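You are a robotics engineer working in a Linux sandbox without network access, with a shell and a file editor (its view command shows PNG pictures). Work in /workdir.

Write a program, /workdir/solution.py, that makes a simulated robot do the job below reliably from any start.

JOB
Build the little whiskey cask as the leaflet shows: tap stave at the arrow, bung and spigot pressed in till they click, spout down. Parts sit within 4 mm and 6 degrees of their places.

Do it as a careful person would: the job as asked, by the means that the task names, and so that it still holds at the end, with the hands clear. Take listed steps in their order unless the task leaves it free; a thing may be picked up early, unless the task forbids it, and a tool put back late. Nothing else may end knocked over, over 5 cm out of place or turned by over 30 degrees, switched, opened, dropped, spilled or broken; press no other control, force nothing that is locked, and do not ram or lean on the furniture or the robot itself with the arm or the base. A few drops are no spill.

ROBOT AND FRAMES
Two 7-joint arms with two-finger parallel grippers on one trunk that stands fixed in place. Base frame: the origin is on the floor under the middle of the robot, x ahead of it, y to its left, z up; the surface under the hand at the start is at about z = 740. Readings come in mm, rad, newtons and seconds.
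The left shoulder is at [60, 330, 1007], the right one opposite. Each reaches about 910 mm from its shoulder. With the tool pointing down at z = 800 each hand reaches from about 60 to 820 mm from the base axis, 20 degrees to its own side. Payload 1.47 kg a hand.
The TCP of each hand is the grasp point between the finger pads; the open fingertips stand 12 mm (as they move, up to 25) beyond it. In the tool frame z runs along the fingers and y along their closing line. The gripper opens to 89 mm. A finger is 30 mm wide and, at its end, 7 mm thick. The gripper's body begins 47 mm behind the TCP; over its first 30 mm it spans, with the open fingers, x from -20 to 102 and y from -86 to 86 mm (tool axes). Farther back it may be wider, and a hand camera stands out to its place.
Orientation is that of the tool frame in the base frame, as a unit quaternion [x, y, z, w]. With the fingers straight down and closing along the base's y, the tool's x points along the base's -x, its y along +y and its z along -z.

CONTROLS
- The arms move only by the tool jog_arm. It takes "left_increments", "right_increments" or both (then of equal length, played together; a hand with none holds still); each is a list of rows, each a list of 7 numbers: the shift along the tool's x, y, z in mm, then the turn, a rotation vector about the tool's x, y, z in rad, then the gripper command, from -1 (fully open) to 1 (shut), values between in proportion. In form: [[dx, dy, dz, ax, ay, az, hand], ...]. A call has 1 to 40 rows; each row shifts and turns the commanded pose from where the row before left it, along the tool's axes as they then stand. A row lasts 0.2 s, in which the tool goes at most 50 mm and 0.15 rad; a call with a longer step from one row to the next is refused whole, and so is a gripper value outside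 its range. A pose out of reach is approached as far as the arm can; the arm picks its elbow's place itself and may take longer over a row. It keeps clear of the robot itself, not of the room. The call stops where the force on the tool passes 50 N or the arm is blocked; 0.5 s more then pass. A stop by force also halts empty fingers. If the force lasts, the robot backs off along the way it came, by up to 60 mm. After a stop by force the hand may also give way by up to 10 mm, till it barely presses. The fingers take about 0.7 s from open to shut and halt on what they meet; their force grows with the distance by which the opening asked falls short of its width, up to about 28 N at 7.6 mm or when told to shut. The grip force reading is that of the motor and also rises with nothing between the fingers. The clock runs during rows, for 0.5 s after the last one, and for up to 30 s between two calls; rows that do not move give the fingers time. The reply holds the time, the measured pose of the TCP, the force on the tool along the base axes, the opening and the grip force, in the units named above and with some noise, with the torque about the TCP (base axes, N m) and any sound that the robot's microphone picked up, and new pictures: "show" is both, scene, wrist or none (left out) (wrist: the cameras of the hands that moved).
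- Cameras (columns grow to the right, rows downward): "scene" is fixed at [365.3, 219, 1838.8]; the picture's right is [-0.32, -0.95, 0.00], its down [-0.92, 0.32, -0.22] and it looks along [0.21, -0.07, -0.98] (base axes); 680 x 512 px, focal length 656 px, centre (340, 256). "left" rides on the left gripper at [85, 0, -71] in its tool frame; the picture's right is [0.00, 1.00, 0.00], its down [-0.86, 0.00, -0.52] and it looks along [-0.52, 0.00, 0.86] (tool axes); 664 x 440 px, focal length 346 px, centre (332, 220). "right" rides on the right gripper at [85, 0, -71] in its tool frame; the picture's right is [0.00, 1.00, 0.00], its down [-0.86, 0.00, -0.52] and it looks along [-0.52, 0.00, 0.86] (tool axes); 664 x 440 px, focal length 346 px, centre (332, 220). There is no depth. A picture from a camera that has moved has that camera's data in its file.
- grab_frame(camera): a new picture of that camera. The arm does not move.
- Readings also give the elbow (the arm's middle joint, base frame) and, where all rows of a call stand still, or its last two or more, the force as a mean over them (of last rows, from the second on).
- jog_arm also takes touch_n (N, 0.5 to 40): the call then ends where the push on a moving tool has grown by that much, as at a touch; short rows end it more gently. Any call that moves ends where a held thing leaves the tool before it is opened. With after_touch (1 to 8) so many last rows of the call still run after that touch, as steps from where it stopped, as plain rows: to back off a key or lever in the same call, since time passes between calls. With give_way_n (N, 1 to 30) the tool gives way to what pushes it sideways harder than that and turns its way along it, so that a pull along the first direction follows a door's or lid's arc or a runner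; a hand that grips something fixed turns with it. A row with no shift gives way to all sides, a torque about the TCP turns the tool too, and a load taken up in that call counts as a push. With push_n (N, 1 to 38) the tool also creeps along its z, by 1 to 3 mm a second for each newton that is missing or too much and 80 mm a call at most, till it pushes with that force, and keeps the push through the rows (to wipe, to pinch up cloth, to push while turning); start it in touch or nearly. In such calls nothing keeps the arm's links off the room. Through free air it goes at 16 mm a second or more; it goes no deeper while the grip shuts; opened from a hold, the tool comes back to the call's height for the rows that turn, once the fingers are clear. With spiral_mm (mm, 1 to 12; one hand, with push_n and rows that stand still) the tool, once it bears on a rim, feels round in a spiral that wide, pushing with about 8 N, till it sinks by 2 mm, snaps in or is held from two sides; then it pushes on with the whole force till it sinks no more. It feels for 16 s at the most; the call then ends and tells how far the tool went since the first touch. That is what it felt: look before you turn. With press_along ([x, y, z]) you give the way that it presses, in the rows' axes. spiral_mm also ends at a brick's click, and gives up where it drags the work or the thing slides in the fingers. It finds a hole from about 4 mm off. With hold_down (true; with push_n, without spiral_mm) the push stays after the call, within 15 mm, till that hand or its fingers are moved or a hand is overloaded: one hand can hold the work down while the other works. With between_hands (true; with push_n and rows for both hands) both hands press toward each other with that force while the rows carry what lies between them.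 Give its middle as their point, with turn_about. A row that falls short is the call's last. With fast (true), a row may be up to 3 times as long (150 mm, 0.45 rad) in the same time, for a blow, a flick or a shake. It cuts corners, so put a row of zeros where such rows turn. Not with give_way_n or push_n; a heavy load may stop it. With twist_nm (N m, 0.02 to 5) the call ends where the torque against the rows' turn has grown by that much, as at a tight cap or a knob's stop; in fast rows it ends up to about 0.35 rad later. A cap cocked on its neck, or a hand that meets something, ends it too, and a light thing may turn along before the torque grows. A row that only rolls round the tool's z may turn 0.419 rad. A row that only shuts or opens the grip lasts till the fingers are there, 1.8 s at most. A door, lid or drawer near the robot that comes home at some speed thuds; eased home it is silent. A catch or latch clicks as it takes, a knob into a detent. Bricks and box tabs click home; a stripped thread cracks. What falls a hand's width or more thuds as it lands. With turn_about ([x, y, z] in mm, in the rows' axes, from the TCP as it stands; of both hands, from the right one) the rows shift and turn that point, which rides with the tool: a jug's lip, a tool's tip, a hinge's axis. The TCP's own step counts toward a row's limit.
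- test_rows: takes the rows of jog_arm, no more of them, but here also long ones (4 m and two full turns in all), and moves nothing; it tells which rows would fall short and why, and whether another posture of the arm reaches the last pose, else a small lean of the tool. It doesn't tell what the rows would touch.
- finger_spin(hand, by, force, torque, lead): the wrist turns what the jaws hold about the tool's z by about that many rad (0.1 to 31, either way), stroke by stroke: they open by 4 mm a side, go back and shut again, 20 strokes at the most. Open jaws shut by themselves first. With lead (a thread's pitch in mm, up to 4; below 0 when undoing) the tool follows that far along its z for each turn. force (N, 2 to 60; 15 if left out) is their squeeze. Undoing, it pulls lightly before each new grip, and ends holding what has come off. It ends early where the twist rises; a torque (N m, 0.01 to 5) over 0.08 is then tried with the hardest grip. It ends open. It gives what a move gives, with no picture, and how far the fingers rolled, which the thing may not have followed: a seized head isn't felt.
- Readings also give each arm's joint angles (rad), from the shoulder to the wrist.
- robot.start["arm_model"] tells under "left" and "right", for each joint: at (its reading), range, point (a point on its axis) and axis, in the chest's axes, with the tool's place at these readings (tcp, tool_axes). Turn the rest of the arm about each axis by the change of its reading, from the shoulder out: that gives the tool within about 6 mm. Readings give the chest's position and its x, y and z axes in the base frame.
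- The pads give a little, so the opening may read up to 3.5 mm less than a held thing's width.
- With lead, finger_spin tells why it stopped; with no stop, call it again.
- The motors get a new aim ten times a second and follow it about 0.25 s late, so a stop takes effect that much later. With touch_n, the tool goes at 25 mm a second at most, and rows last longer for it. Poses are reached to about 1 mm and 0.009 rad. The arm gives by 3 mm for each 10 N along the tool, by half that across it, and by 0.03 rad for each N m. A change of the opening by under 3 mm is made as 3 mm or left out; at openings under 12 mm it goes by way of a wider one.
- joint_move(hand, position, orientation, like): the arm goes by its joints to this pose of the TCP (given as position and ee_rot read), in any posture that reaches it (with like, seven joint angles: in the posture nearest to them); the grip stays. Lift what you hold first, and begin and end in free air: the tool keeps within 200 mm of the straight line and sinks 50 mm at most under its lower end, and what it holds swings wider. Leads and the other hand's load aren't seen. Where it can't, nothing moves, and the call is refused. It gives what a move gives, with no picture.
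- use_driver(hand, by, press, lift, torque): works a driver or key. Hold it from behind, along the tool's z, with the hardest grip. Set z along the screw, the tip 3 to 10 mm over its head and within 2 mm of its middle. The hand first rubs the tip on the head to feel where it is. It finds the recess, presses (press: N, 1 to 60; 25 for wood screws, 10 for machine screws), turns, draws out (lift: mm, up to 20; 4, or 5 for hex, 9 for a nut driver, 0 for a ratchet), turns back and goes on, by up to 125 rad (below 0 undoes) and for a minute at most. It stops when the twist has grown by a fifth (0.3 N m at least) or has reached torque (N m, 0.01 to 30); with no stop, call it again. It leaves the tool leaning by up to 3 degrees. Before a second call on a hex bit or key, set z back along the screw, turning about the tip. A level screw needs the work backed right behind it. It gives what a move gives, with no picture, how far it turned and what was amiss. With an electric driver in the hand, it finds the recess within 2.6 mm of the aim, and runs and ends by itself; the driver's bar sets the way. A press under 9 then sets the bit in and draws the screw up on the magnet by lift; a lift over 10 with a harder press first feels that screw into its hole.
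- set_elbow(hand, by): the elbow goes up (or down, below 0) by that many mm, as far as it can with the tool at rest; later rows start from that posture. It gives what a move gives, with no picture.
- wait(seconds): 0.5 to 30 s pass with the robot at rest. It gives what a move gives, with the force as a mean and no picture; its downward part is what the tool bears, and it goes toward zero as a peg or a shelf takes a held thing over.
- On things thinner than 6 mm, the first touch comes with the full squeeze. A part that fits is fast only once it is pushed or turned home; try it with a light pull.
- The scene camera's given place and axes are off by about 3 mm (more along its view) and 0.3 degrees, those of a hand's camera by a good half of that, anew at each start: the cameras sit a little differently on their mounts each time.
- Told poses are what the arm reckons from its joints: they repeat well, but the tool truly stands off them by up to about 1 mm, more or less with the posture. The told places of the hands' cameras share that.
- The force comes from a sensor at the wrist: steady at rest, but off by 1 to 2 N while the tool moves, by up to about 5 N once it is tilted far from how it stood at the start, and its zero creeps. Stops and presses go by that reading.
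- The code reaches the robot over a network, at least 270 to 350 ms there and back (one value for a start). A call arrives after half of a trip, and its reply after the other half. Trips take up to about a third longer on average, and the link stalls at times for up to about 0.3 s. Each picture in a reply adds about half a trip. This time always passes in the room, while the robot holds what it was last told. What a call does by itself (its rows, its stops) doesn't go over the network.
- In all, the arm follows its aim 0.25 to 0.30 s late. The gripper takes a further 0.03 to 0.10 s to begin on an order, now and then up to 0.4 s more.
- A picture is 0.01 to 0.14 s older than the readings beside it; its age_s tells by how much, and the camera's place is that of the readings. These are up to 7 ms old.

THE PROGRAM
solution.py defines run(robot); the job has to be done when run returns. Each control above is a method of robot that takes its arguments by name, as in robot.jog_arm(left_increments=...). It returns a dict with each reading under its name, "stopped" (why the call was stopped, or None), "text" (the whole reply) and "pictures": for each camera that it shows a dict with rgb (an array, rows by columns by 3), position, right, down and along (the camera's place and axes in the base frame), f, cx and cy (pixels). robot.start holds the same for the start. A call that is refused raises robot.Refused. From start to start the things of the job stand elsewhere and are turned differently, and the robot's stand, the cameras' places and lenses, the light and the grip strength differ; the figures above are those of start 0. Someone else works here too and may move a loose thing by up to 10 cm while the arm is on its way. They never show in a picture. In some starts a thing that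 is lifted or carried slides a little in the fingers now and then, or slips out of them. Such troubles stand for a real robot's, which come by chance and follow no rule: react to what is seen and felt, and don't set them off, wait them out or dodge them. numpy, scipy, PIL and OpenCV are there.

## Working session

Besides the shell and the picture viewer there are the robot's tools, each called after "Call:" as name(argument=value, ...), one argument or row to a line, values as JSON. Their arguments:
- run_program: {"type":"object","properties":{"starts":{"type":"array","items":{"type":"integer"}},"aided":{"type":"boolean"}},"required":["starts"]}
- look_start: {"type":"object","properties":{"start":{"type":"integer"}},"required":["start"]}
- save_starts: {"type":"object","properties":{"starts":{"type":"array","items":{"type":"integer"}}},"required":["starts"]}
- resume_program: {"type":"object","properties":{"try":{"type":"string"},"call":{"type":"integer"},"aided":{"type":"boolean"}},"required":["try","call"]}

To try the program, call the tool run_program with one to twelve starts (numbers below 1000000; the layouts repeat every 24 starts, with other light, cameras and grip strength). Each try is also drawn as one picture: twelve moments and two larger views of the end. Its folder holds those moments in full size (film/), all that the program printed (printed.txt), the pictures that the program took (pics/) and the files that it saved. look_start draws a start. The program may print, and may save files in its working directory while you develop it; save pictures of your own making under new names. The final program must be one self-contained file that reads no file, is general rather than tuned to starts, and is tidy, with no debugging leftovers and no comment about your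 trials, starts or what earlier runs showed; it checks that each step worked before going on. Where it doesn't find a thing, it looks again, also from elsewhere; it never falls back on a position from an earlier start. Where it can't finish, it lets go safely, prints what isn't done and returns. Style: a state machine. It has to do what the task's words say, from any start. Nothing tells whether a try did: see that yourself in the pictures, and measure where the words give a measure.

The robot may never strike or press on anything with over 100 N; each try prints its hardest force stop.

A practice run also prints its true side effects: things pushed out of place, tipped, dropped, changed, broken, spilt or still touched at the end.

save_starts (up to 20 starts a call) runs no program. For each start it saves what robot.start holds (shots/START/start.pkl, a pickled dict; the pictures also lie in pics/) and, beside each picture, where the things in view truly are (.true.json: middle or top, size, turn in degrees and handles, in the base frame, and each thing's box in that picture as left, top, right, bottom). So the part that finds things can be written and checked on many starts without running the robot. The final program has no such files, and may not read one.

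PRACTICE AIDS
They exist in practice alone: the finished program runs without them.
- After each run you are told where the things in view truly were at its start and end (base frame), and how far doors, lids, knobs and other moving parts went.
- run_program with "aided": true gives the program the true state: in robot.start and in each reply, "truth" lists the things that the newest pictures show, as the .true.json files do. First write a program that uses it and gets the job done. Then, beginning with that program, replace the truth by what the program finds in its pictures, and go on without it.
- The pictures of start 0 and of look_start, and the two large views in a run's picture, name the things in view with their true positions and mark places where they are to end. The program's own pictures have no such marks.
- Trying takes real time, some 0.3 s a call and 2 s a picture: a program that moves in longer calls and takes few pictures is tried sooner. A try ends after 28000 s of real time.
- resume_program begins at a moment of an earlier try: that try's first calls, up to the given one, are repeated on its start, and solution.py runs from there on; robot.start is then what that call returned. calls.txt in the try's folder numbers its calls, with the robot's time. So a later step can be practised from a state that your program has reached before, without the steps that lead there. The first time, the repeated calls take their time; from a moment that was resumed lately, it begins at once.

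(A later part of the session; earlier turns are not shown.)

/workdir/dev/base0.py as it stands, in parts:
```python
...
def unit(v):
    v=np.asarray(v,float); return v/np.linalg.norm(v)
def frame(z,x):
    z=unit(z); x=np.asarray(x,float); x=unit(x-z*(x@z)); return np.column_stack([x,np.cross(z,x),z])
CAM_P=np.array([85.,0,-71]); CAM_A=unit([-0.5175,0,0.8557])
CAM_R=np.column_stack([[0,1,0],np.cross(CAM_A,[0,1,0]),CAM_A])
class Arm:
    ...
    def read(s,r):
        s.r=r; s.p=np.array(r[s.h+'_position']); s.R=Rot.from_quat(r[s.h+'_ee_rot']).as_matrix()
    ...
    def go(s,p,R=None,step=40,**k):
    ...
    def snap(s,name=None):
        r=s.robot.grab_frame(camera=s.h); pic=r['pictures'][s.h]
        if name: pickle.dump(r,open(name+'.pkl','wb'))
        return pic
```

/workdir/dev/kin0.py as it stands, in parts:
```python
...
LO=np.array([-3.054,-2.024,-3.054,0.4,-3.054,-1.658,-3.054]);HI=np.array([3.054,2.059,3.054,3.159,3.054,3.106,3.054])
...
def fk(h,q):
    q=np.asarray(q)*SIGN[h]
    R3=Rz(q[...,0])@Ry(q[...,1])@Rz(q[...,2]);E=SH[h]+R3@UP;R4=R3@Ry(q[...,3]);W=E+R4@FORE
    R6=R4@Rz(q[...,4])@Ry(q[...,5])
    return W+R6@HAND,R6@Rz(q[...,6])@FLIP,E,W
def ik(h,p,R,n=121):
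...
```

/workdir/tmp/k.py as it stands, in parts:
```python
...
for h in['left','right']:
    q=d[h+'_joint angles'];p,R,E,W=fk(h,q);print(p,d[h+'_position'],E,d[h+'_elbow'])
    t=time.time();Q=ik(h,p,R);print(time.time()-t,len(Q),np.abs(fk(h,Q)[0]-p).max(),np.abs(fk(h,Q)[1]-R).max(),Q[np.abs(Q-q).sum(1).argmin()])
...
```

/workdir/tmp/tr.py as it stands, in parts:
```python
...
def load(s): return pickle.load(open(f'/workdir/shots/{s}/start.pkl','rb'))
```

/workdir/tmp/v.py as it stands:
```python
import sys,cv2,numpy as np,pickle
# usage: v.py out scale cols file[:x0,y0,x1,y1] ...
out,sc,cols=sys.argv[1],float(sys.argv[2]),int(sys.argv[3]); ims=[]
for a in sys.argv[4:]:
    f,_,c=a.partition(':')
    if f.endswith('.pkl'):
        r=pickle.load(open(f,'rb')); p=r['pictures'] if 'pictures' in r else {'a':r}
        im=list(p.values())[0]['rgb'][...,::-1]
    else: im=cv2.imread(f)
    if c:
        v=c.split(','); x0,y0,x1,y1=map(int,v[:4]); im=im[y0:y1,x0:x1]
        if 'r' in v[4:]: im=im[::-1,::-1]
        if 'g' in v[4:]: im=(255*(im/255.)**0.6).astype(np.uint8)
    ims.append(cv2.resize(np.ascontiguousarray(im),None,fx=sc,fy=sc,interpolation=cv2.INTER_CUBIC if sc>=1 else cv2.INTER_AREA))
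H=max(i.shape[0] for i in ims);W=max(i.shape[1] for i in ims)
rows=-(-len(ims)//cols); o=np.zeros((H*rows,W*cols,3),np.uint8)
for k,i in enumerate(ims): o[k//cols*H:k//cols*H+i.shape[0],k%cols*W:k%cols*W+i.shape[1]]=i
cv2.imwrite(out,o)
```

```bash
cd /workdir; cat >> dev/base0.py <<'E'
from kin0 import *
def best_q(h,p,R,q0=None):
    Q=ik(h,np.asarray(p,float),R)
    if not len(Q): return None
    _,_,E,W=fk(h,Q)
    m=np.minimum(Q-LO,HI-Q).min(1)
    c=-E[:,2]/100+3*np.clip(0.3-m,0,1)/0.3+np.clip(880-W[:,2],0,1e3)/10
    if q0 is not None: c=c+0.1*np.abs(Q-q0).sum(1)
    return Q[c.argmin()]
def jm(s,p,R):
    q=best_q(s.h,p,R,np.array(s.r[s.h+'_joint angles']))
    if q is None: print('no ik',p); return False
    try:
        r=s.robot.joint_move(hand=s.h,position=[float(x) for x in p],orientation=[float(x) for x in Rot.from_matrix(R).as_quat()],like=[float(x) for x in q])
    except s.robot.Refused as e:
        print('refused',p,e); return False
    s.read(r); print(s.h,'jm',np.round(p),q.round(2),r[s.h+'_joint angles'],(s.p-p).round(1),r['stopped'],r['t']); return True
Arm.jm=jm
def campose(target,direc,dist,down):
    a=unit(direc); d=np.asarray(down,float); d=unit(d-a*(a@d)); Rc=np.column_stack([np.cross(d,a),d,a])
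    R=Rc@CAM_R.T; return np.asarray(target)-a*dist-R@CAM_P,R
def look2(s,target,direc,dist,down,name,joint=False):
    p,R=campose(target,direc,dist,down)
    if best_q(s.h,p,R) is None: print(name,'unreachable'); return
    if joint: s.jm(p,R)
    else: s.go(p,R)
    s.snap(name)
Arm.look2=look2
E
cat > solution.py <<'E'
import sys; sys.path.insert(0,'/workdir/dev')
from base0 import *
def run(robot):
    L=Arm(robot,'left'); R=Arm(robot,'right')
    R.go([400,-300,1050])
    n=np.array([0.866,0,-0.5]); up=np.array([.5,0,.866]); o=np.array([812,115,745.])
    L.jm(np.array([600,300,1100.]),frame([1,0,-.3],[0,0,1]))
    k=0
    for u in (250,150,70):
        for y in ((125,30,-50,-130) if u!=150 else (-130,-50,30,125)):
            L.look2(o+up*u+[0,y,0],n,150,-up,'leaf_%d_%d'%(u,y))
    L.go([650,200,1000])
    for a in (0,-60,60,-120,120):
        d=np.array([np.cos(np.radians(a))*.7,np.sin(np.radians(a))*.7,-.7])
        L.go(L.p+[0,0,60])
        p,Rr=campose([676,107,775],d,150,[0,0,1])
        if L.jm(p+[0,0,80],Rr):
            L.go(p,Rr); L.snap('spig_%d'%a)
    L.go(L.p+[0,0,100])
E
```

```text
(no output)
```

Call:
run_program(
  starts=[0],
)

```text
start 0: the program ran to its end; ended at 74 s after 45 calls; force stops 0; side effects: none; picture: runs/005_start0/film.png
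truly, at the start (base frame, mm): cask stand middle [509.0, 125.0, 761.0], turned -91.0 degrees; tap stave middle [542.0, 460.0, 808.0], turned -101.0 degrees; oak stave middle [531.0, 389.0, 808.0], turned -100.0 degrees; oak stave middle [509.0, 321.0, 808.0], turned -100.0 degrees; oak stave middle [688.0, 483.0, 749.0], turned -99.0 degrees; oak stave middle [593.0, 482.0, 754.0], turned 163.0 degrees; oak stave middle [541.0, 308.0, 799.0], turned -119.0 degrees; oak stave middle [900.0, 415.0, 748.0], turned -165.0 degrees; oak stave middle [808.0, 397.0, 748.0], turned 172.0 degrees; iron hoop middle [528.0, -62.0, 746.0], turned 90.0 degrees; copper hoop middle [708.0, -57.0, 746.0], turned -86.0 degrees; brass hoop middle [516.0, -211.0, 746.0], turned 112.0 degrees; cask head middle [774.0, -216.0, 754.0], turned 81.0 degrees; bung middle [763.0, 63.0, 752.0], turned 91.0 degrees; brass spigot middle [676.0, 107.0, 773.0], turned -86.0 degrees; finial middle [570.0, -355.0, 759.0], turned -90.0 degrees
truly, at the end (base frame, mm): cask stand middle [509.0, 123.0, 761.0], turned -91.0 degrees; tap stave middle [543.0, 460.0, 808.0], turned -101.0 degrees; oak stave middle [522.0, 399.0, 809.0], turned -100.0 degrees; oak stave middle [509.0, 321.0, 808.0], turned -100.0 degrees; oak stave middle [688.0, 484.0, 749.0], turned -99.0 degrees; oak stave middle [593.0, 482.0, 754.0], turned 164.0 degrees; oak stave middle [548.0, 333.0, 781.0], turned -156.0 degrees; oak stave middle [900.0, 415.0, 748.0], turned -165.0 degrees; oak stave middle [808.0, 397.0, 748.0], turned 172.0 degrees; iron hoop middle [528.0, -62.0, 746.0], turned 90.0 degrees; copper hoop middle [708.0, -57.0, 746.0], turned -86.0 degrees; brass hoop middle [516.0, -211.0, 746.0], turned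 112.0 degrees; cask head middle [774.0, -216.0, 754.0], turned 81.0 degrees; bung middle [763.0, 63.0, 752.0], turned 91.0 degrees; brass spigot middle [676.0, 107.0, 773.0], turned -86.0 degrees; tap holder middle [677.0, 82.0, 753.0], turned -86.0 degrees
058] [0.0, 0.8, 0.1]
left go [789.8  65.  797.1] err [ 21.9 111.5  66.4] 3.83 stopped in row 4 (left hand): the arm was blocked (hand on something outside); the commanded pose is now the measured one [0.988, 1.82, -1.276, 1.478, 0.81, -0.658, 0.906] [0.2, 0.6, -0.1]
left go [789.8 -15.  797.1] err [ 21.9 196.1  69.1] 4.72 stopped in row 2 (left hand): the arm was blocked; the commanded pose is now the measured one [0.99, 1.822, -1.278, 1.478, 0.836, -0.648, 0.881] [0.3, 0.6, 0.0]
left go [ 650.  200. 1000.] err [ 0.3 -1.  -0.2] 0.16 None [1.435, 1.304, -1.286, 2.377, 0.414, -0.97, 1.0] [0.2, 0.6, 0.0]
left go [ 650.3  199.  1059.8] err [0.7 0.2 0.1] 0.16 None [1.482, 1.15, -1.412, 2.393, 0.272, -0.923, 0.942] [0.0, 0.8, 0.6]
left jm [669. 107. 912.] [ 0.49  0.5  -0.13  1.61 -0.03  0.82 -2.75] [0.475, 0.492, -0.12, 1.609, -0.044, 0.815, -2.738] [-0.  -0.5  0.2] None 41.6
left go [669.4 107.  832.5] err [-0.4 -0.5 -0.8] 0.46 None [0.454, 0.606, -0.098, 1.672, -0.054, 0.646, -2.726] [0.2, 0.1, 0.0]
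left go [669.  106.5 891.7] err [0.1 0.4 0.9] 0.11 None [0.445, 0.517, -0.086, 1.627, -0.063, 0.778, -2.731] [0.2, 0.1, 0.2]
left jm [673. 113. 912.] [ 0.37  0.53 -0.09  1.53  0.27  0.92  2.24] [0.393, 0.532, -0.124, 1.531, 0.286, 0.923, 2.225] [-0.1 -0.6  0.4] None 51.8
left go [672.7 112.7 832.5] err [ 0.3  0.  -0.4] 0.21 None [0.386, 0.637, -0.105, 1.6, 0.328, 0.752, 2.18] [0.1, -0.1, -0.2]
left go [673.  112.7 892.1] err [-0.4  0.5 -0.5] 0.11 None [0.396, 0.555, -0.127, 1.553, 0.298, 0.88, 2.218] [-0.3, 0.0, -0.2]
left jm [673. 101. 912.] [ 0.46  0.67 -0.04  1.27 -0.23  1.19 -1.58] [0.442, 0.674, -0.005, 1.267, -0.258, 1.19, -1.566] [ 0.1 -0.4 -0.5] None 61.2
left go [672.7 101.3 832.5] err [0.1 0.4 0.5] 0.13 None [0.435, 0.75, -0.007, 1.367, -0.283, 1.018, -1.517] [0.1, 0.0, 0.6]
left go [672.8 101.7 893. ] err [ 0.1  0.4 -0.5] 0.15 None [0.429, 0.686, 0.005, 1.302, -0.271, 1.143, -1.55] [0.2, 0.2, 0.4]
left jm [679. 113. 912.] [0.21 0.78 0.08 1.07 0.18 1.35 1.27] [0.225, 0.777, 0.052, 1.082, 0.204, 1.349, 1.257] [ 0.1  0.5 -0.3] None 68.6
left go [679.3 112.7 832.5] err [-0.4 -0.1 -0.4] 0.34 None [0.229, 0.843, 0.051, 1.196, 0.215, 1.176, 1.227] [-0.3, -0.1, 0.5]
left go [678.9 112.6 892.1] err [ 0.3 -0.1  0.1] 0.19 None [0.229, 0.791, 0.047, 1.114, 0.208, 1.307, 1.257] [-0.1, -0.2, 0.2]
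no ik [679.27667    101.32464108 912.45298311]
left go [679.2 112.5 992.2] err [-0.7 -0.6  0.8] 0.11 None [0.229, 0.812, 0.051, 0.791, 0.199, 1.602, 1.318] [-0.5, -0.2, 0.3]
```

```bash
cd /workdir; r=runs/005_start0; ls $r/*.pkl | tr '\n' ' '; python3 - <<'E'
import pickle,glob,cv2,numpy as np
ims=[]
for f in ['250_125','250_30','250_-50','250_-130','150_125','150_30','150_-50','150_-130']:
    try: ims.append(pickle.load(open(f'runs/005_start0/leaf_{f}.pkl','rb'))['pictures']['left']['rgb'][...,::-1])
    except Exception as e: print(f)
ims=[ims[0],ims[2],ims[4],ims[5]] if len(ims)>5 else ims
cv2.imwrite('tmp/a.png',np.vstack([np.hstack(ims[:2]),np.hstack(ims[2:4])]))
E
```

```text
runs/005_start0/leaf_150_-130.pkl runs/005_start0/leaf_150_-50.pkl runs/005_start0/leaf_150_125.pkl runs/005_start0/leaf_150_30.pkl runs/005_start0/leaf_250_-130.pkl runs/005_start0/leaf_250_-50.pkl runs/005_start0/leaf_250_125.pkl runs/005_start0/leaf_250_30.pkl runs/005_start0/leaf_70_-130.pkl runs/005_start0/leaf_70_-50.pkl runs/005_start0/leaf_70_125.pkl runs/005_start0/leaf_70_30.pkl runs/005_start0/spig_-120.pkl runs/005_start0/spig_-60.pkl runs/005_start0/spig_0.pkl runs/005_start0/spig_60.pkl 
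```

View /workdir/tmp/a.png

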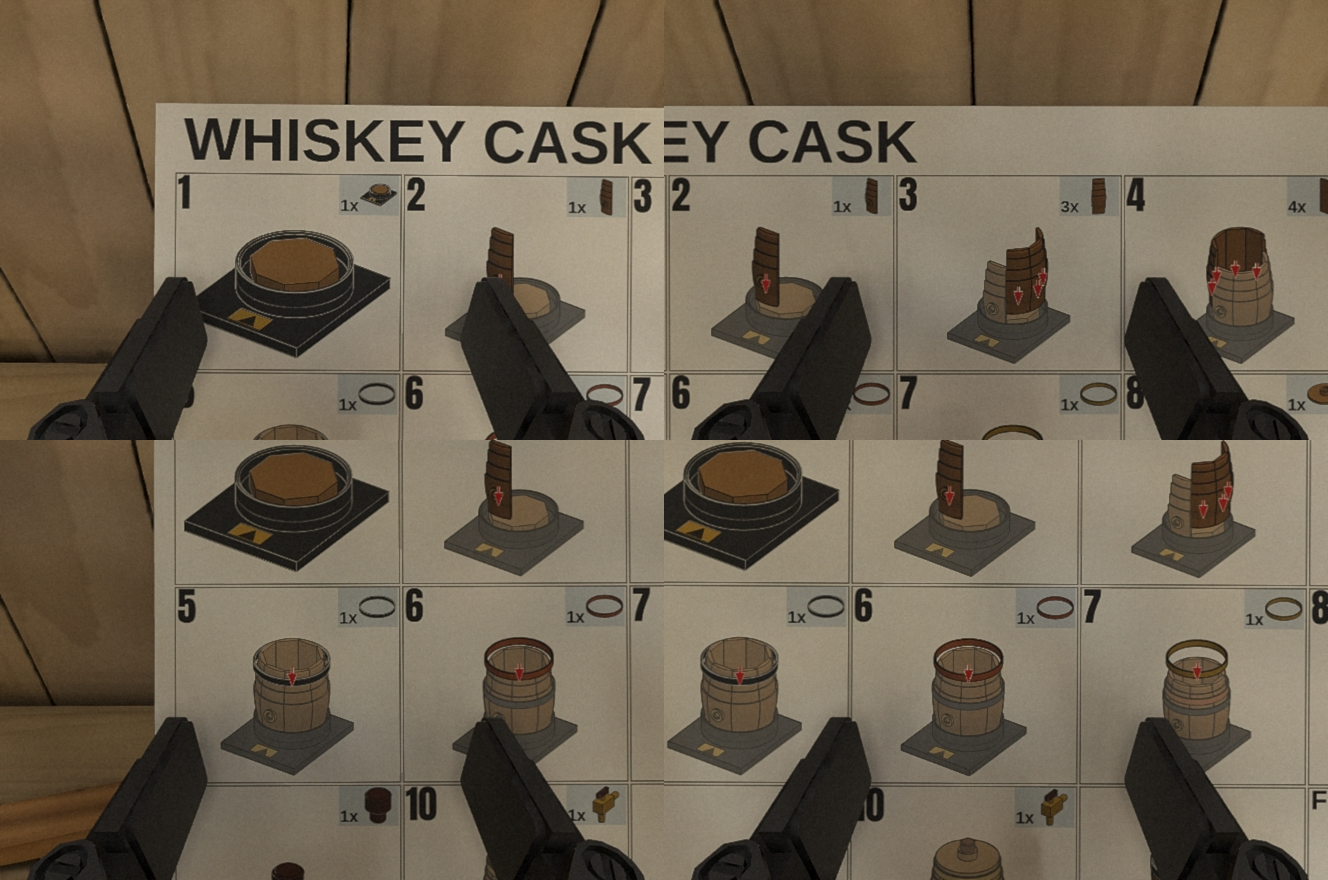

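```bash
cd /workdir; r=runs/005_start0; python3 tmp/v.py tmp/a.png 2.2 3 $r/spig_0.pkl:232,120,432,320,rg $r/spig_-60.pkl:232,120,432,320,rg $r/spig_60.pkl:232,120,432,320,rg $r/spig_-120.pkl:232,120,432,320,rg runs/004_start0/leaf0.pkl:230,160,430,360,rg runs/004_start0/leaf0.pkl:410,160,610,360,rg
```

```text
(no output)
```

View /workdir/tmp/a.png

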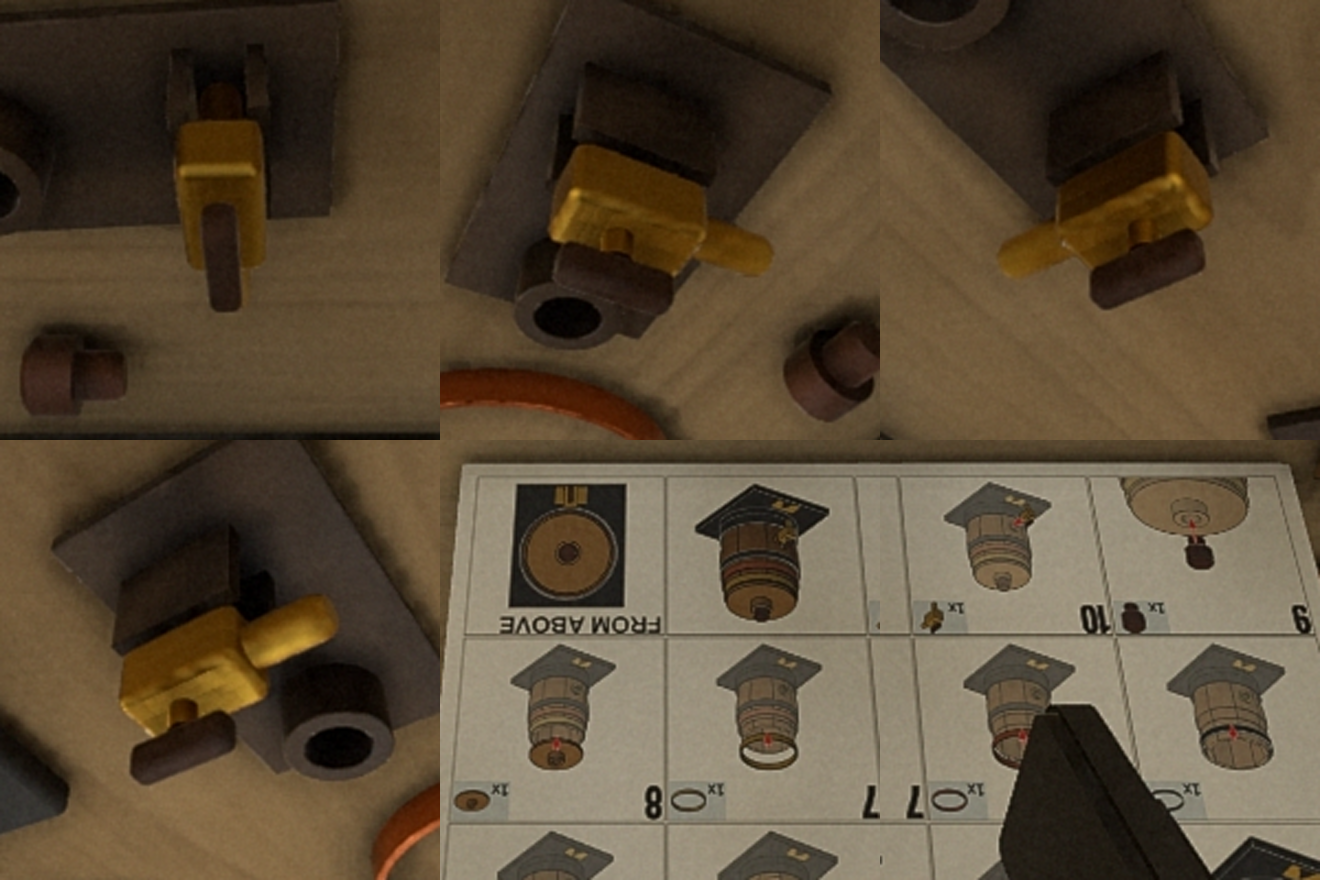

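```bash
cd /workdir; cat >> dev/base0.py <<'E'
def grip(s,w,n=1):
    s.g=float(np.clip(1-2*w/89,-1,1)); r=s.robot.jog_arm(**{s.h+'_increments':[[0,0,0,0,0,0,s.g]]*n}); s.read(r)
    print(s.h,'grip',w,r[s.h+'_width'],r[s.h+'_grasp_force'],r['t']); return r
Arm.grip=grip
def down(yaw): 
    a=np.radians(yaw); return frame([0,0,-1],[np.cos(a),np.sin(a),0])
E
cat > solution.py <<'E'
import sys; sys.path.insert(0,'/workdir/dev')
from base0 import *
def run(robot):
    L=Arm(robot,'left'); R=Arm(robot,'right')
    P=np.array([420,0,960.])
    d=unit([0.3,0.954,-0.2])
    p,Rr=campose(P+[0,0,60],d,260,[0,0,1]); R.jm(p,Rr)
    L.jm(P+[0,30,0],down(90-17))
    for w in (89,60,45,25,10,0):
        L.grip(w); R.snap('gripA_%d'%w); L.snap('own_%d'%w)
    L.go(P+[0,30,0],down(-17))
    for w in (0,89):
        L.grip(w); R.snap('gripB_%d'%w)
    L.go([566,357,930],down(90)); L.grip(40); L.snap('tap_pre')
    L.go([566,357,862],step=10); L.grip(0); L.snap('tap_held0')
    L.go([566,357,1030],step=20); L.snap('tap_held1')
    L.go(P+[0,0,70],down(90))
    p,Rr=campose(P+[0,0,20],d,170,[0,0,1]); R.go(p,Rr)
    for a in (163,118,73,28,-17,-62,-107):
        L.go(P+[0,0,70],down(a)); R.snap('tap_%d'%a)
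    L.go([566,357,1030],down(0)); L.go([566,357,1030],down(90))
    L.go([566,357,900]); L.go([566,357,862],step=10); L.grip(40); L.go([566,357,950])
    L.grip(89)
    R.jm(np.array([400,-250,1000.]),down(90))
    for a in (90,0,-90):
        for tl,nm in((0,'t'),(0.8,'o')):
            dd=np.array([-np.cos(np.radians(a))*tl,-np.sin(np.radians(a))*tl,-1])
            p,Rr=campose([593,60,770],dd,200,[dd[0]-np.cos(np.radians(a)),dd[1]-np.sin(np.radians(a)),0])
            L.go(p,Rr); L.snap('stand_%s%d'%(nm,a))
        L.go(L.p+[0,0,50])
    L.go([450,300,1000],down(0))
    for nm,c in (('iron',[414,-52,746]),('brass',[423,-285,746]),('copper',[724,-100,746]),('head',[826,-271,750])):
        for tl,n2 in((0.2,'t'),(1.3,'o')):
            p,Rr=campose(c,[tl,0,-1],180,[1,0,0])
            if p[2]<800: p[2]=800
            if R.jm(p+[0,0,30],Rr): R.go(p,Rr); R.snap(nm+n2); R.go(R.p+[-30,0,50])
E
```

```text
(no output)
```

Call:
run_program(
  starts=[1],
)

```text
start 1: the program ran to its end; ended at 155 s after 97 calls; force stops 0; side effects: none; picture: runs/006_start1/film.png
truly, at the start (base frame, mm): cask stand middle [593.0, 60.0, 761.0], turned -90.0 degrees; tap stave middle [566.0, 357.0, 808.0], turned -90.0 degrees; oak stave middle [400.0, 251.0, 748.0], turned 122.0 degrees; oak stave middle [534.0, 193.0, 749.0], turned 0.0 degrees; oak stave middle [590.0, 432.0, 748.0], turned -151.0 degrees; oak stave middle [670.0, 298.0, 768.0], turned 82.0 degrees; oak stave middle [618.0, 220.0, 808.0], turned 33.0 degrees; oak stave middle [710.0, 451.0, 748.0], turned 106.0 degrees; oak stave middle [691.0, 382.0, 755.0], turned -172.0 degrees; iron hoop middle [414.0, -52.0, 746.0], turned -78.0 degrees; copper hoop middle [724.0,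 -100.0, 746.0], turned -84.0 degrees; brass hoop middle [423.0, -285.0, 746.0], turned -151.0 degrees; cask head middle [826.0, -271.0, 754.0], turned 114.0 degrees; bung middle [761.0, 12.0, 762.0], turned -84.0 degrees; brass spigot middle [757.0, 65.0, 773.0], turned -84.0 degrees; finial middle [570.0, -405.0, 759.0], turned -90.0 degrees
truly, at the end (base frame, mm): cask stand middle [593.0, 60.0, 761.0], turned -90.0 degrees; tap stave middle [566.0, 357.0, 808.0], turned -90.0 degrees; oak stave middle [400.0, 251.0, 748.0], turned 122.0 degrees; oak stave middle [534.0, 193.0, 749.0], turned 0.0 degrees; oak stave middle [590.0, 432.0, 748.0], turned -151.0 degrees; oak stave middle [670.0, 298.0, 768.0], turned 82.0 degrees; oak stave middle [618.0, 220.0, 808.0], turned 33.0 degrees; oak stave middle [710.0, 451.0, 748.0], turned 106.0 degrees; oak stave middle [691.0, 382.0, 755.0], turned -172.0 degrees; iron hoop middle [414.0, -52.0, 746.0], turned -78.0 degrees; copper hoop middle [724.0, -100.0, 746.0], turned -84.0 degrees; brass hoop middle [423.0, -285.0, 746.0], turned -151.0 degrees; cask head middle [826.0, -271.0, 754.0], turned 114.0 degrees; bung middle [761.0, 12.0, 762.0], turned -84.0 degrees; brass spigot middle [757.0, 65.0, 773.0], turned -84.0 degrees; knurled pillar middle [720.0, -405.0, 803.0], turned -90.0 degrees
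1.899, 0.202, 1.206, -2.69] [0.1 0.3 0. ] None 119.7
right go [434.5 -52.  826.9] err [ 0.8 -0.3  0.4] 0.21 None [0.569, 0.391, -0.016, 1.923, 0.208, 1.134, -2.702] [-0.2, 0.3, 0.0]
right go [405.3 -52.3 877.3] err [-1.7  0.2 -0.6] 0.23 None [0.581, 0.234, 0.003, 1.995, 0.202, 1.211, -2.653] [-0.3, 0.4, -0.4]
right jm [376. -52. 850.] [ 0.63 -0.09  0.14  2.59 -0.61  0.43 -1.83] [0.73, -0.086, 0.045, 2.592, -0.635, 0.442, -1.812] [-0.3  0.3 -0.5] None 125.0
right go [376.3 -52.  820.4] err [-0.3 -0.9  0.1] 0.5 None [0.703, 0.002, 0.04, 2.597, -0.754, 0.356, -1.716] [0.5, -0.5, -0.4]
right go [346.  -52.9 870.5] err [0.2 1.4 0.9] 0.11 None [0.675, -0.216, 0.175, 2.653, -0.496, 0.503, -1.881] [0.0, -0.5, -0.3]
right jm [ 444. -285.  857.] [-1.08  0.41  1.26  2.16 -0.34  1.23 -2.75] [-1.075, 0.408, 1.25, 2.159, -0.333, 1.227, -2.752] [ 0.2 -0.3  0.1] None 131.2
right go [ 443.5 -285.   826.9] err [-0.8  0.1 -0.8] 0.07 None [-1.007, 0.469, 1.169, 2.185, -0.398, 1.161, -2.712] [-0.4, -0.3, -0.1]
right go [ 412.7 -284.9  876.1] err [0.9 0.  0.3] 0.25 None [-1.377, 0.319, 1.543, 2.258, -0.262, 1.236, -2.791] [-0.2, 0.0, -0.1]
right jm [ 385. -285.  850.] [-1.03 -0.28  1.    2.55 -2.55 -0.44 -0.51] [-1.028, -0.283, 0.984, 2.553, -2.527, -0.436, -0.541] [-0.5 -0.2 -0.4] None 138.5
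right go [ 385.3 -285.   820.4] err [0.5 0.2 0.7] 0.46 None [-1.206, -0.202, 1.201, 2.567, -2.56, -0.325, -0.494] [0.1, -0.4, -0.4]
right go [ 355.8 -284.8  871.1] err [-0.3  0.7 -0.3] 0.2 None [-0.834, -0.433, 0.775, 2.621, -2.506, -0.541, -0.55] [-0.5, -0.1, -0.2]
no ik [ 744.53298848 -100.          856.85633077]
right jm [ 686. -100.  850.] [ 0.13  0.6   0.28  1.69 -0.53  0.58 -2.39] [0.124, 0.604, 0.297, 1.688, -0.555, 0.581, -2.375] [ 0.   0.2 -0.6] None 144.8
right go [ 686.3 -100.   820.4] err [-0.4 -0.1  0.6] 0.54 None [0.124, 0.653, 0.283, 1.698, -0.579, 0.522, -2.361] [-0.3, -0.3, -0.4]
right go [ 655.9 -100.1  871. ] err [-0.1  0.2 -0.4] 0.11 None [0.089, 0.487, 0.339, 1.815, -0.531, 0.569, -2.375] [-0.5, 0.2, 0.0]
no ik [ 846.53298848 -271.          860.85633077]
right jm [ 788. -271.  854.] [-0.24  0.83  0.46  1.36 -0.55  0.69 -2.75] [-0.236, 0.834, 0.457, 1.349, -0.546, 0.698, -2.751] [ 0.2  0.1 -0.3] None 149.8
right go [ 788.3 -271.   824.4] err [ 0.6 -0.9  0.9] 0.32 None [-0.227, 0.873, 0.433, 1.367, -0.572, 0.635, -2.728] [-0.1, -0.1, -0.2]
right go [ 758.9 -271.9  875.3] err [-1.   1.  -1.1] 0.13 None [-0.29, 0.698, 0.483, 1.531, -0.539, 0.651, -2.724] [-0.5, 0.0, -0.4]
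```

```bash
cd /workdir; r=runs/006_start1; grep -E "grip|refus|no ik" $r/printed.txt | cut -c1-150; python3 tmp/v.py tmp/a.png 2.2 6 $r/tap_163.pkl:272,40,392,400,rg $r/tap_118.pkl:272,40,392,400,rg $r/tap_73.pkl:272,40,392,400,rg $r/tap_-17.pkl:272,40,392,400,rg $r/tap_-62.pkl:272,40,392,400,rg $r/tap_-107.pkl:272,40,392,400,rg;  python3 tmp/v.py tmp/b.png 1 2 $r/gripA_89.pkl:0,0,664,440,rg $r/gripA_10.pkl:0,0,664,440,rg $r/gripB_0.pkl:0,0,664,440,rg $r/tap_held1.pkl:0,0,664,440,g
```

```text
left grip 89 88.8 0.1 8.7
left grip 60 60.0 0.0 11.3
left grip 45 44.8 0.1 14.1
left grip 25 24.8 0.1 16.5
left grip 10 9.9 0.1 19.0
left grip 0 0.0 22.1 21.4
left grip 0 0.0 22.4 27.0
left grip 89 88.8 0.1 29.3
left grip 40 39.7 0.1 35.1
left grip 0 11.5 28.0 39.5
left grip 40 40.3 0.1 82.6
left grip 89 88.8 0.1 85.4
no ik [ 744.53298848 -100.          856.85633077]
no ik [ 846.53298848 -271.          860.85633077]
```

View /workdir/tmp/a.png

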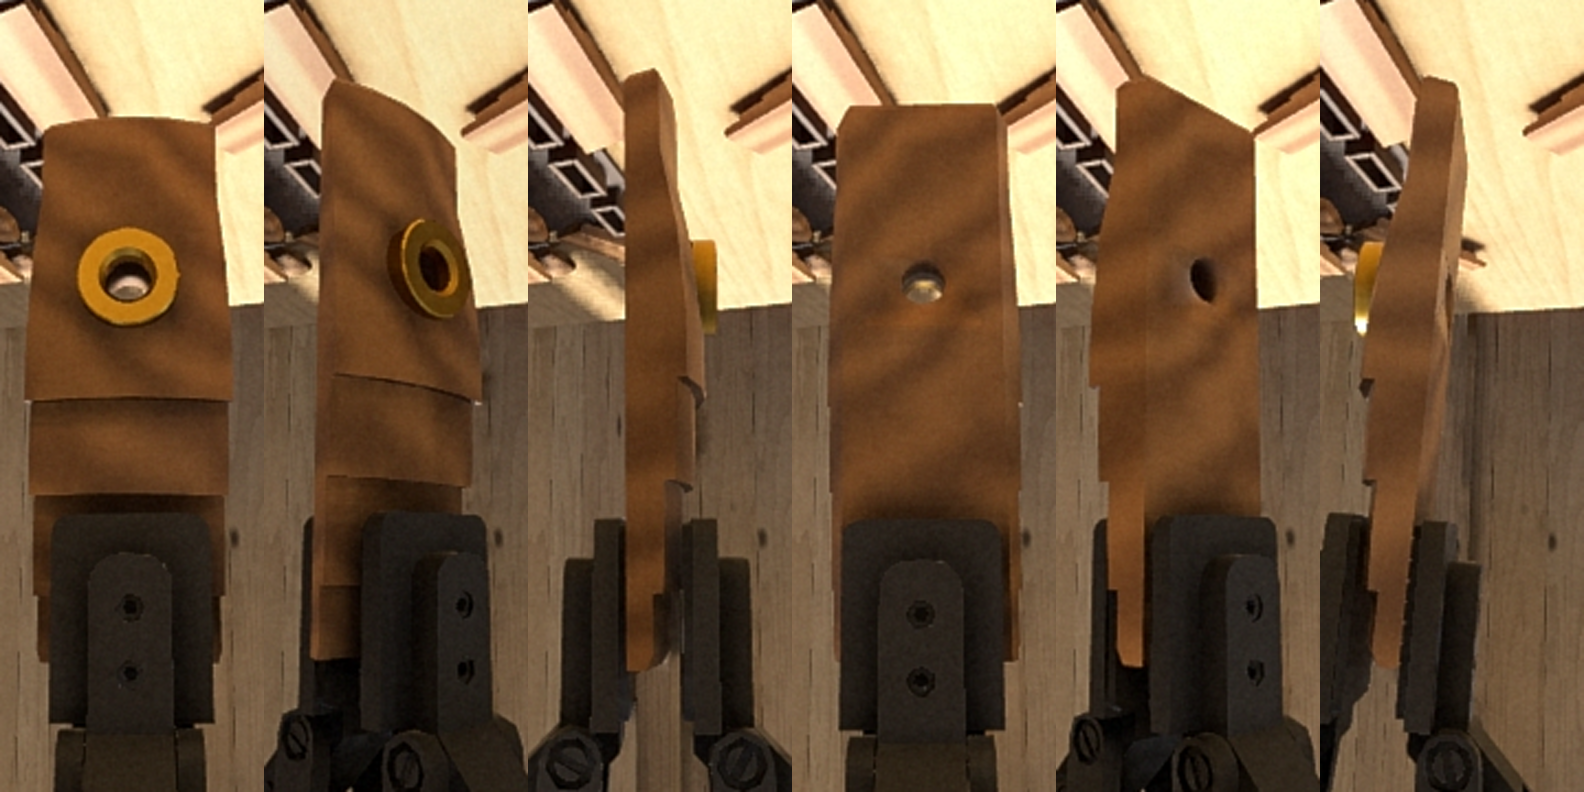

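View /workdir/tmp/b.png

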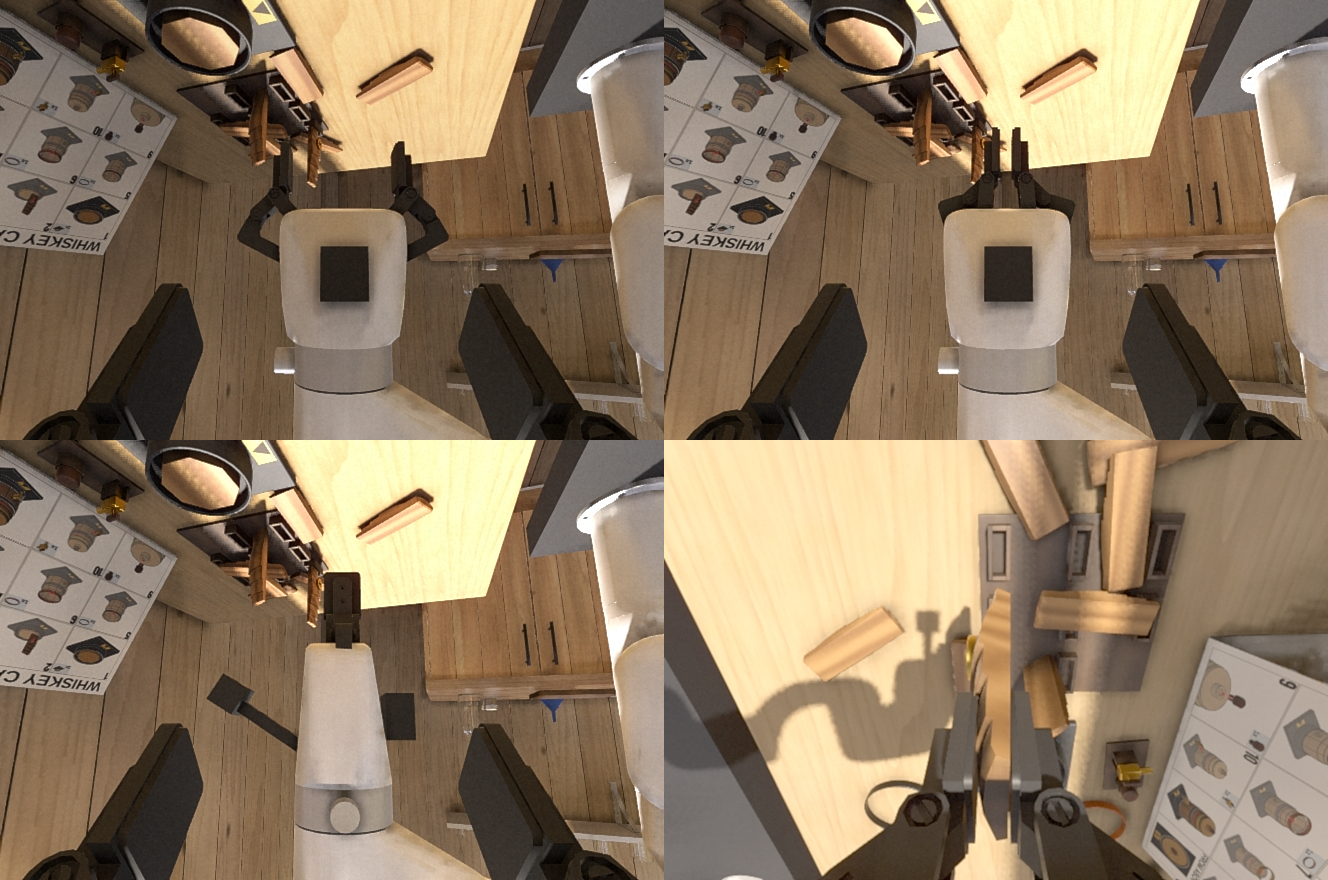

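```bash
cd /workdir; cat > tmp/rect.py <<'E'
import pickle,cv2,numpy as np
from scipy.spatial.transform import Rotation as Rot
def L(f): return pickle.load(open(f,'rb'))
def proj(c,P):
    d=np.asarray(P,float)-c['position'];z=d@c['along']
    return np.stack([c['cx']+c['f']*(d@c['right'])/z,c['cy']+c['f']*(d@c['down'])/z],-1)
def rect(c,o,u,v,ur,vr,sc,grid=10,gam=0.6,off=-0.5):
    U,V=np.meshgrid(np.arange(ur[0]*sc,ur[1]*sc)/sc,np.arange(vr[0]*sc,vr[1]*sc)/sc)
    q=(proj(c,np.asarray(o,float)+U[...,None]*np.asarray(u)+V[...,None]*np.asarray(v))+off).astype(np.float32)
    im=cv2.remap(c['rgb'][...,::-1],q[...,0],q[...,1],cv2.INTER_CUBIC);im=(255*(im/255.)**gam).astype(np.uint8);g=im.copy()
    if grid:
      for a in range(int(np.ceil(ur[0]/grid))*grid,int(ur[1]),grid):
        x=int((a-ur[0])*sc);cv2.line(g,(x,0),(x,9999),(255,255,0),1);cv2.putText(im,str(a),(x+1,10),0,.35,(255,0,255),1);cv2.putText(g,str(a),(x+1,10),0,.35,(255,0,255),1)
      for a in range(int(np.ceil(vr[0]/grid))*grid,int(vr[1]),grid):
        y=int((a-vr[0])*sc);cv2.line(g,(0,y),(9999,y),(255,255,0),1);cv2.putText(im,str(a),(0,y-1),0,.35,(255,0,255),1);cv2.putText(g,str(a),(0,y-1),0,.35,(255,0,255),1)
    return cv2.addWeighted(im,.65,g,.35,0)
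def tool(r,h): return np.array(r[h+'_position']),Rot.from_quat(r[h+'_ee_rot']).as_matrix()
def tile(ims,cols,out='/workdir/tmp/a.png'):
    H=max(i.shape[0] for i in ims);W=max(i.shape[1] for i in ims)
    rows=-(-len(ims)//cols); o=np.zeros((H*rows,W*cols,3),np.uint8)
    for k,i in enumerate(ims): o[k//cols*H:k//cols*H+i.shape[0],k%cols*W:k%cols*W+i.shape[1]]=i
    cv2.imwrite(out,o)
E
cd tmp; python3 - <<'E'
from rect import *
D='../runs/006_start1/'
ims=[]
for w in (89,45,10):
    r=L(D+'gripA_%d.pkl'%w);p,R=tool(r,'left');c=r['pictures']['right'];print(R.T@(c['position']-p))
    ims.append(rect(c,p-R[:,0]*10,R[:,1],R[:,2],(-95,95),(-170,40),2.6,grid=10))
r=L(D+'gripB_0.pkl');p,R=tool(r,'left');c=r['pictures']['right'];print(R.T@(c['position']-p))
ims.append(rect(c,p,R[:,0],R[:,2],(-70,120),(-170,40),2.6,grid=10))
r=L(D+'tap_73.pkl');p,R=tool(r,'left');c=r['pictures']['right'];print(R.T@(c['position']-p))
ims.append(rect(c,p-R[:,0]*15,R[:,1],R[:,2],(-40,40),(-45,45),6,grid=5))
r=L(D+'tap_163.pkl');p,R=tool(r,'left');c=r['pictures']['right'];print(R.T@(c['position']-p))
ims.append(rect(c,p+R[:,1]*12*np.sign(R[:,1]@(c['position']-p)),R[:,0],R[:,2],(-40,40),(-45,45),6,grid=5))
tile(ims,3)
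E
```

```text
Traceback (most recent call last):
  File "<stdin>", line 5, in <module>
  File "/workdir/tmp/rect.py", line 17, in tool
    def tool(r,h): return np.array(r[h+'_position']),Rot.from_quat(r[h+'_ee_rot']).as_matrix()
                                   ~^^^^^^^^^^^^^^^
KeyError: 'left_position'
```

View /workdir/tmp/a.png

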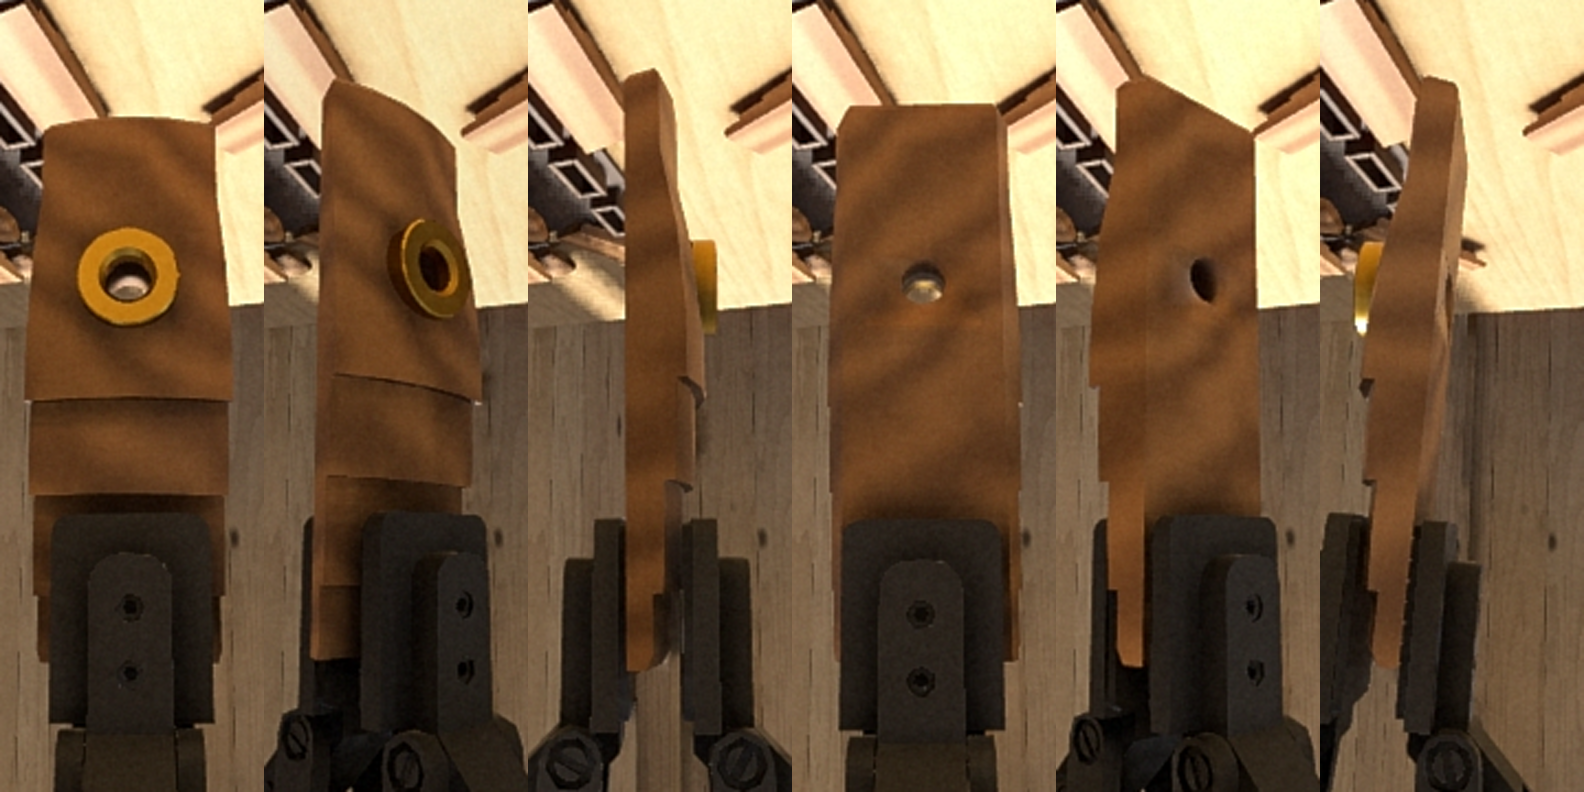

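```bash
cd /workdir/tmp; python3 - <<'E'
import sys;sys.path.insert(0,'../dev')
from rect import *
from base0 import down
D='../runs/006_start1/'
ims=[]
print(L(D+'gripA_89.pkl').keys(),L(D+'gripA_89.pkl')['pictures']['right'].keys())
p=np.array([420,30,960.]);R=down(73)
for w in (89,45,10):
    c=L(D+'gripA_%d.pkl'%w)['pictures']['right'];print(R.T@(c['position']-p))
    ims.append(rect(c,p-R[:,0]*10,R[:,1],R[:,2],(-95,95),(-170,40),2.6,grid=10))
c=L(D+'gripB_0.pkl')['pictures']['right'];R=down(-17);print(R.T@(c['position']-p))
ims.append(rect(c,p,R[:,0],R[:,2],(-70,120),(-170,40),2.6,grid=10))
p=np.array([420,0,1030.]);R=down(73);c=L(D+'tap_73.pkl')['pictures']['right'];print(R.T@(c['position']-p))
ims.append(rect(c,p-R[:,0]*15,R[:,1],R[:,2],(-40,40),(-45,45),6,grid=5))
R=down(163);c=L(D+'tap_163.pkl')['pictures']['right'];print(R.T@(c['position']-p))
ims.append(rect(c,p+R[:,1]*12*np.sign(R[:,1]@(c['position']-p)),R[:,0],R[:,2],(-40,40),(-45,45),6,grid=5))
tile(ims,3)
E
```

```text
dict_keys(['stopped', 'text', 'taken', 'pictures']) dict_keys(['position', 'right', 'down', 'along', 'f', 'cx', 'cy', 'age_s', 'rgb'])
[-283.2329736     7.32957489 -110.1       ]
[-283.2329736     7.32957489 -110.1       ]
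[-283.2329736     7.32957489 -110.1       ]
[   7.32957489  283.2329736  -110.1       ]
[-165.81036715   -1.59127128   17.2       ]
[   1.56203411 -165.90599763   17.2       ]
```

View /workdir/tmp/a.png

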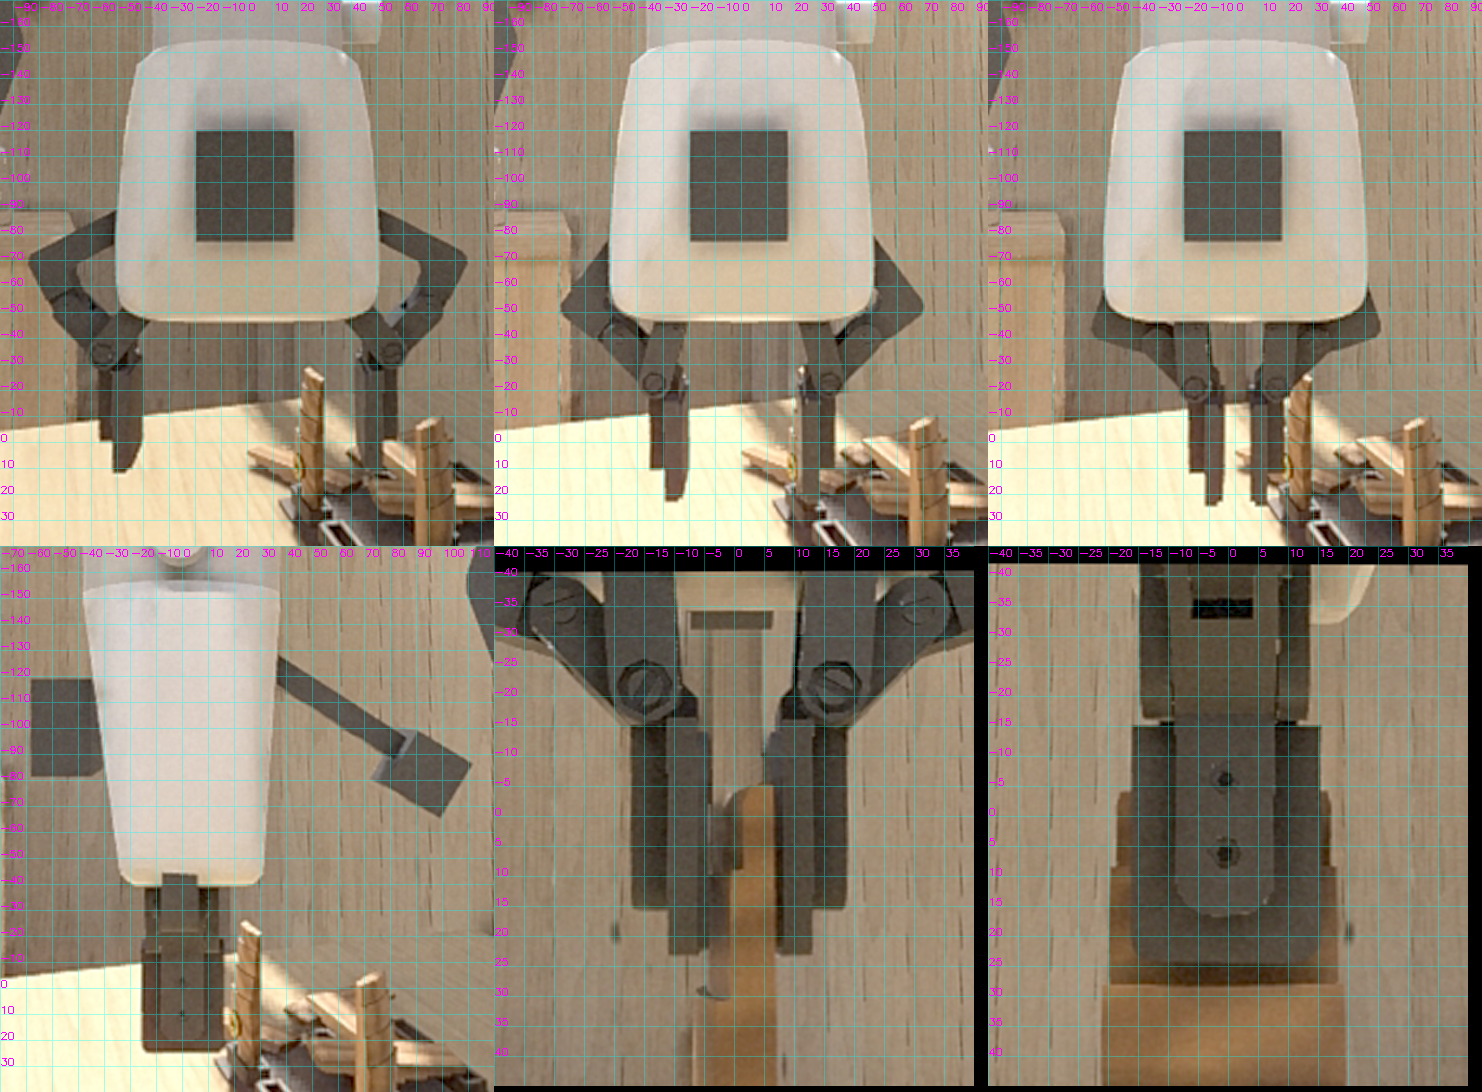

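```bash
cd /workdir/tmp; python3 - <<'E'
import sys;sys.path.insert(0,'../dev')
from rect import *
from base0 import down
D='../runs/006_start1/'
ims=[]
p=np.array([420,0,1030.]);R=down(73);c=L(D+'tap_73.pkl')['pictures']['right']
o=p+R[:,1]*6+R[:,2]*120.5
ims.append(rect(c,o,-R[:,1],-R[:,2],(-8,26),(-5,130),7,grid=5))
R=down(-107);c=L(D+'tap_-107.pkl')['pictures']['right'];o=p+R[:,1]*6+R[:,2]*120.5
ims.append(rect(c,o,-R[:,1],-R[:,2],(-8,26),(-5,130),7,grid=5))
R=down(163);c=L(D+'tap_163.pkl')['pictures']['right'];o=p+R[:,1]*6+R[:,2]*120.5
ims.append(rect(c,o-R[:,1]*10,R[:,0],-R[:,2],(-30,30),(-5,130),7,grid=5))
R=down(-17);c=L(D+'tap_-17.pkl')['pictures']['right'];o=p+R[:,1]*6+R[:,2]*120.5
ims.append(rect(c,o,R[:,0],-R[:,2],(-30,30),(-5,130),7,grid=5))
cv2.imwrite('a.png',np.hstack(ims))
E
```

```text
(no output)
```

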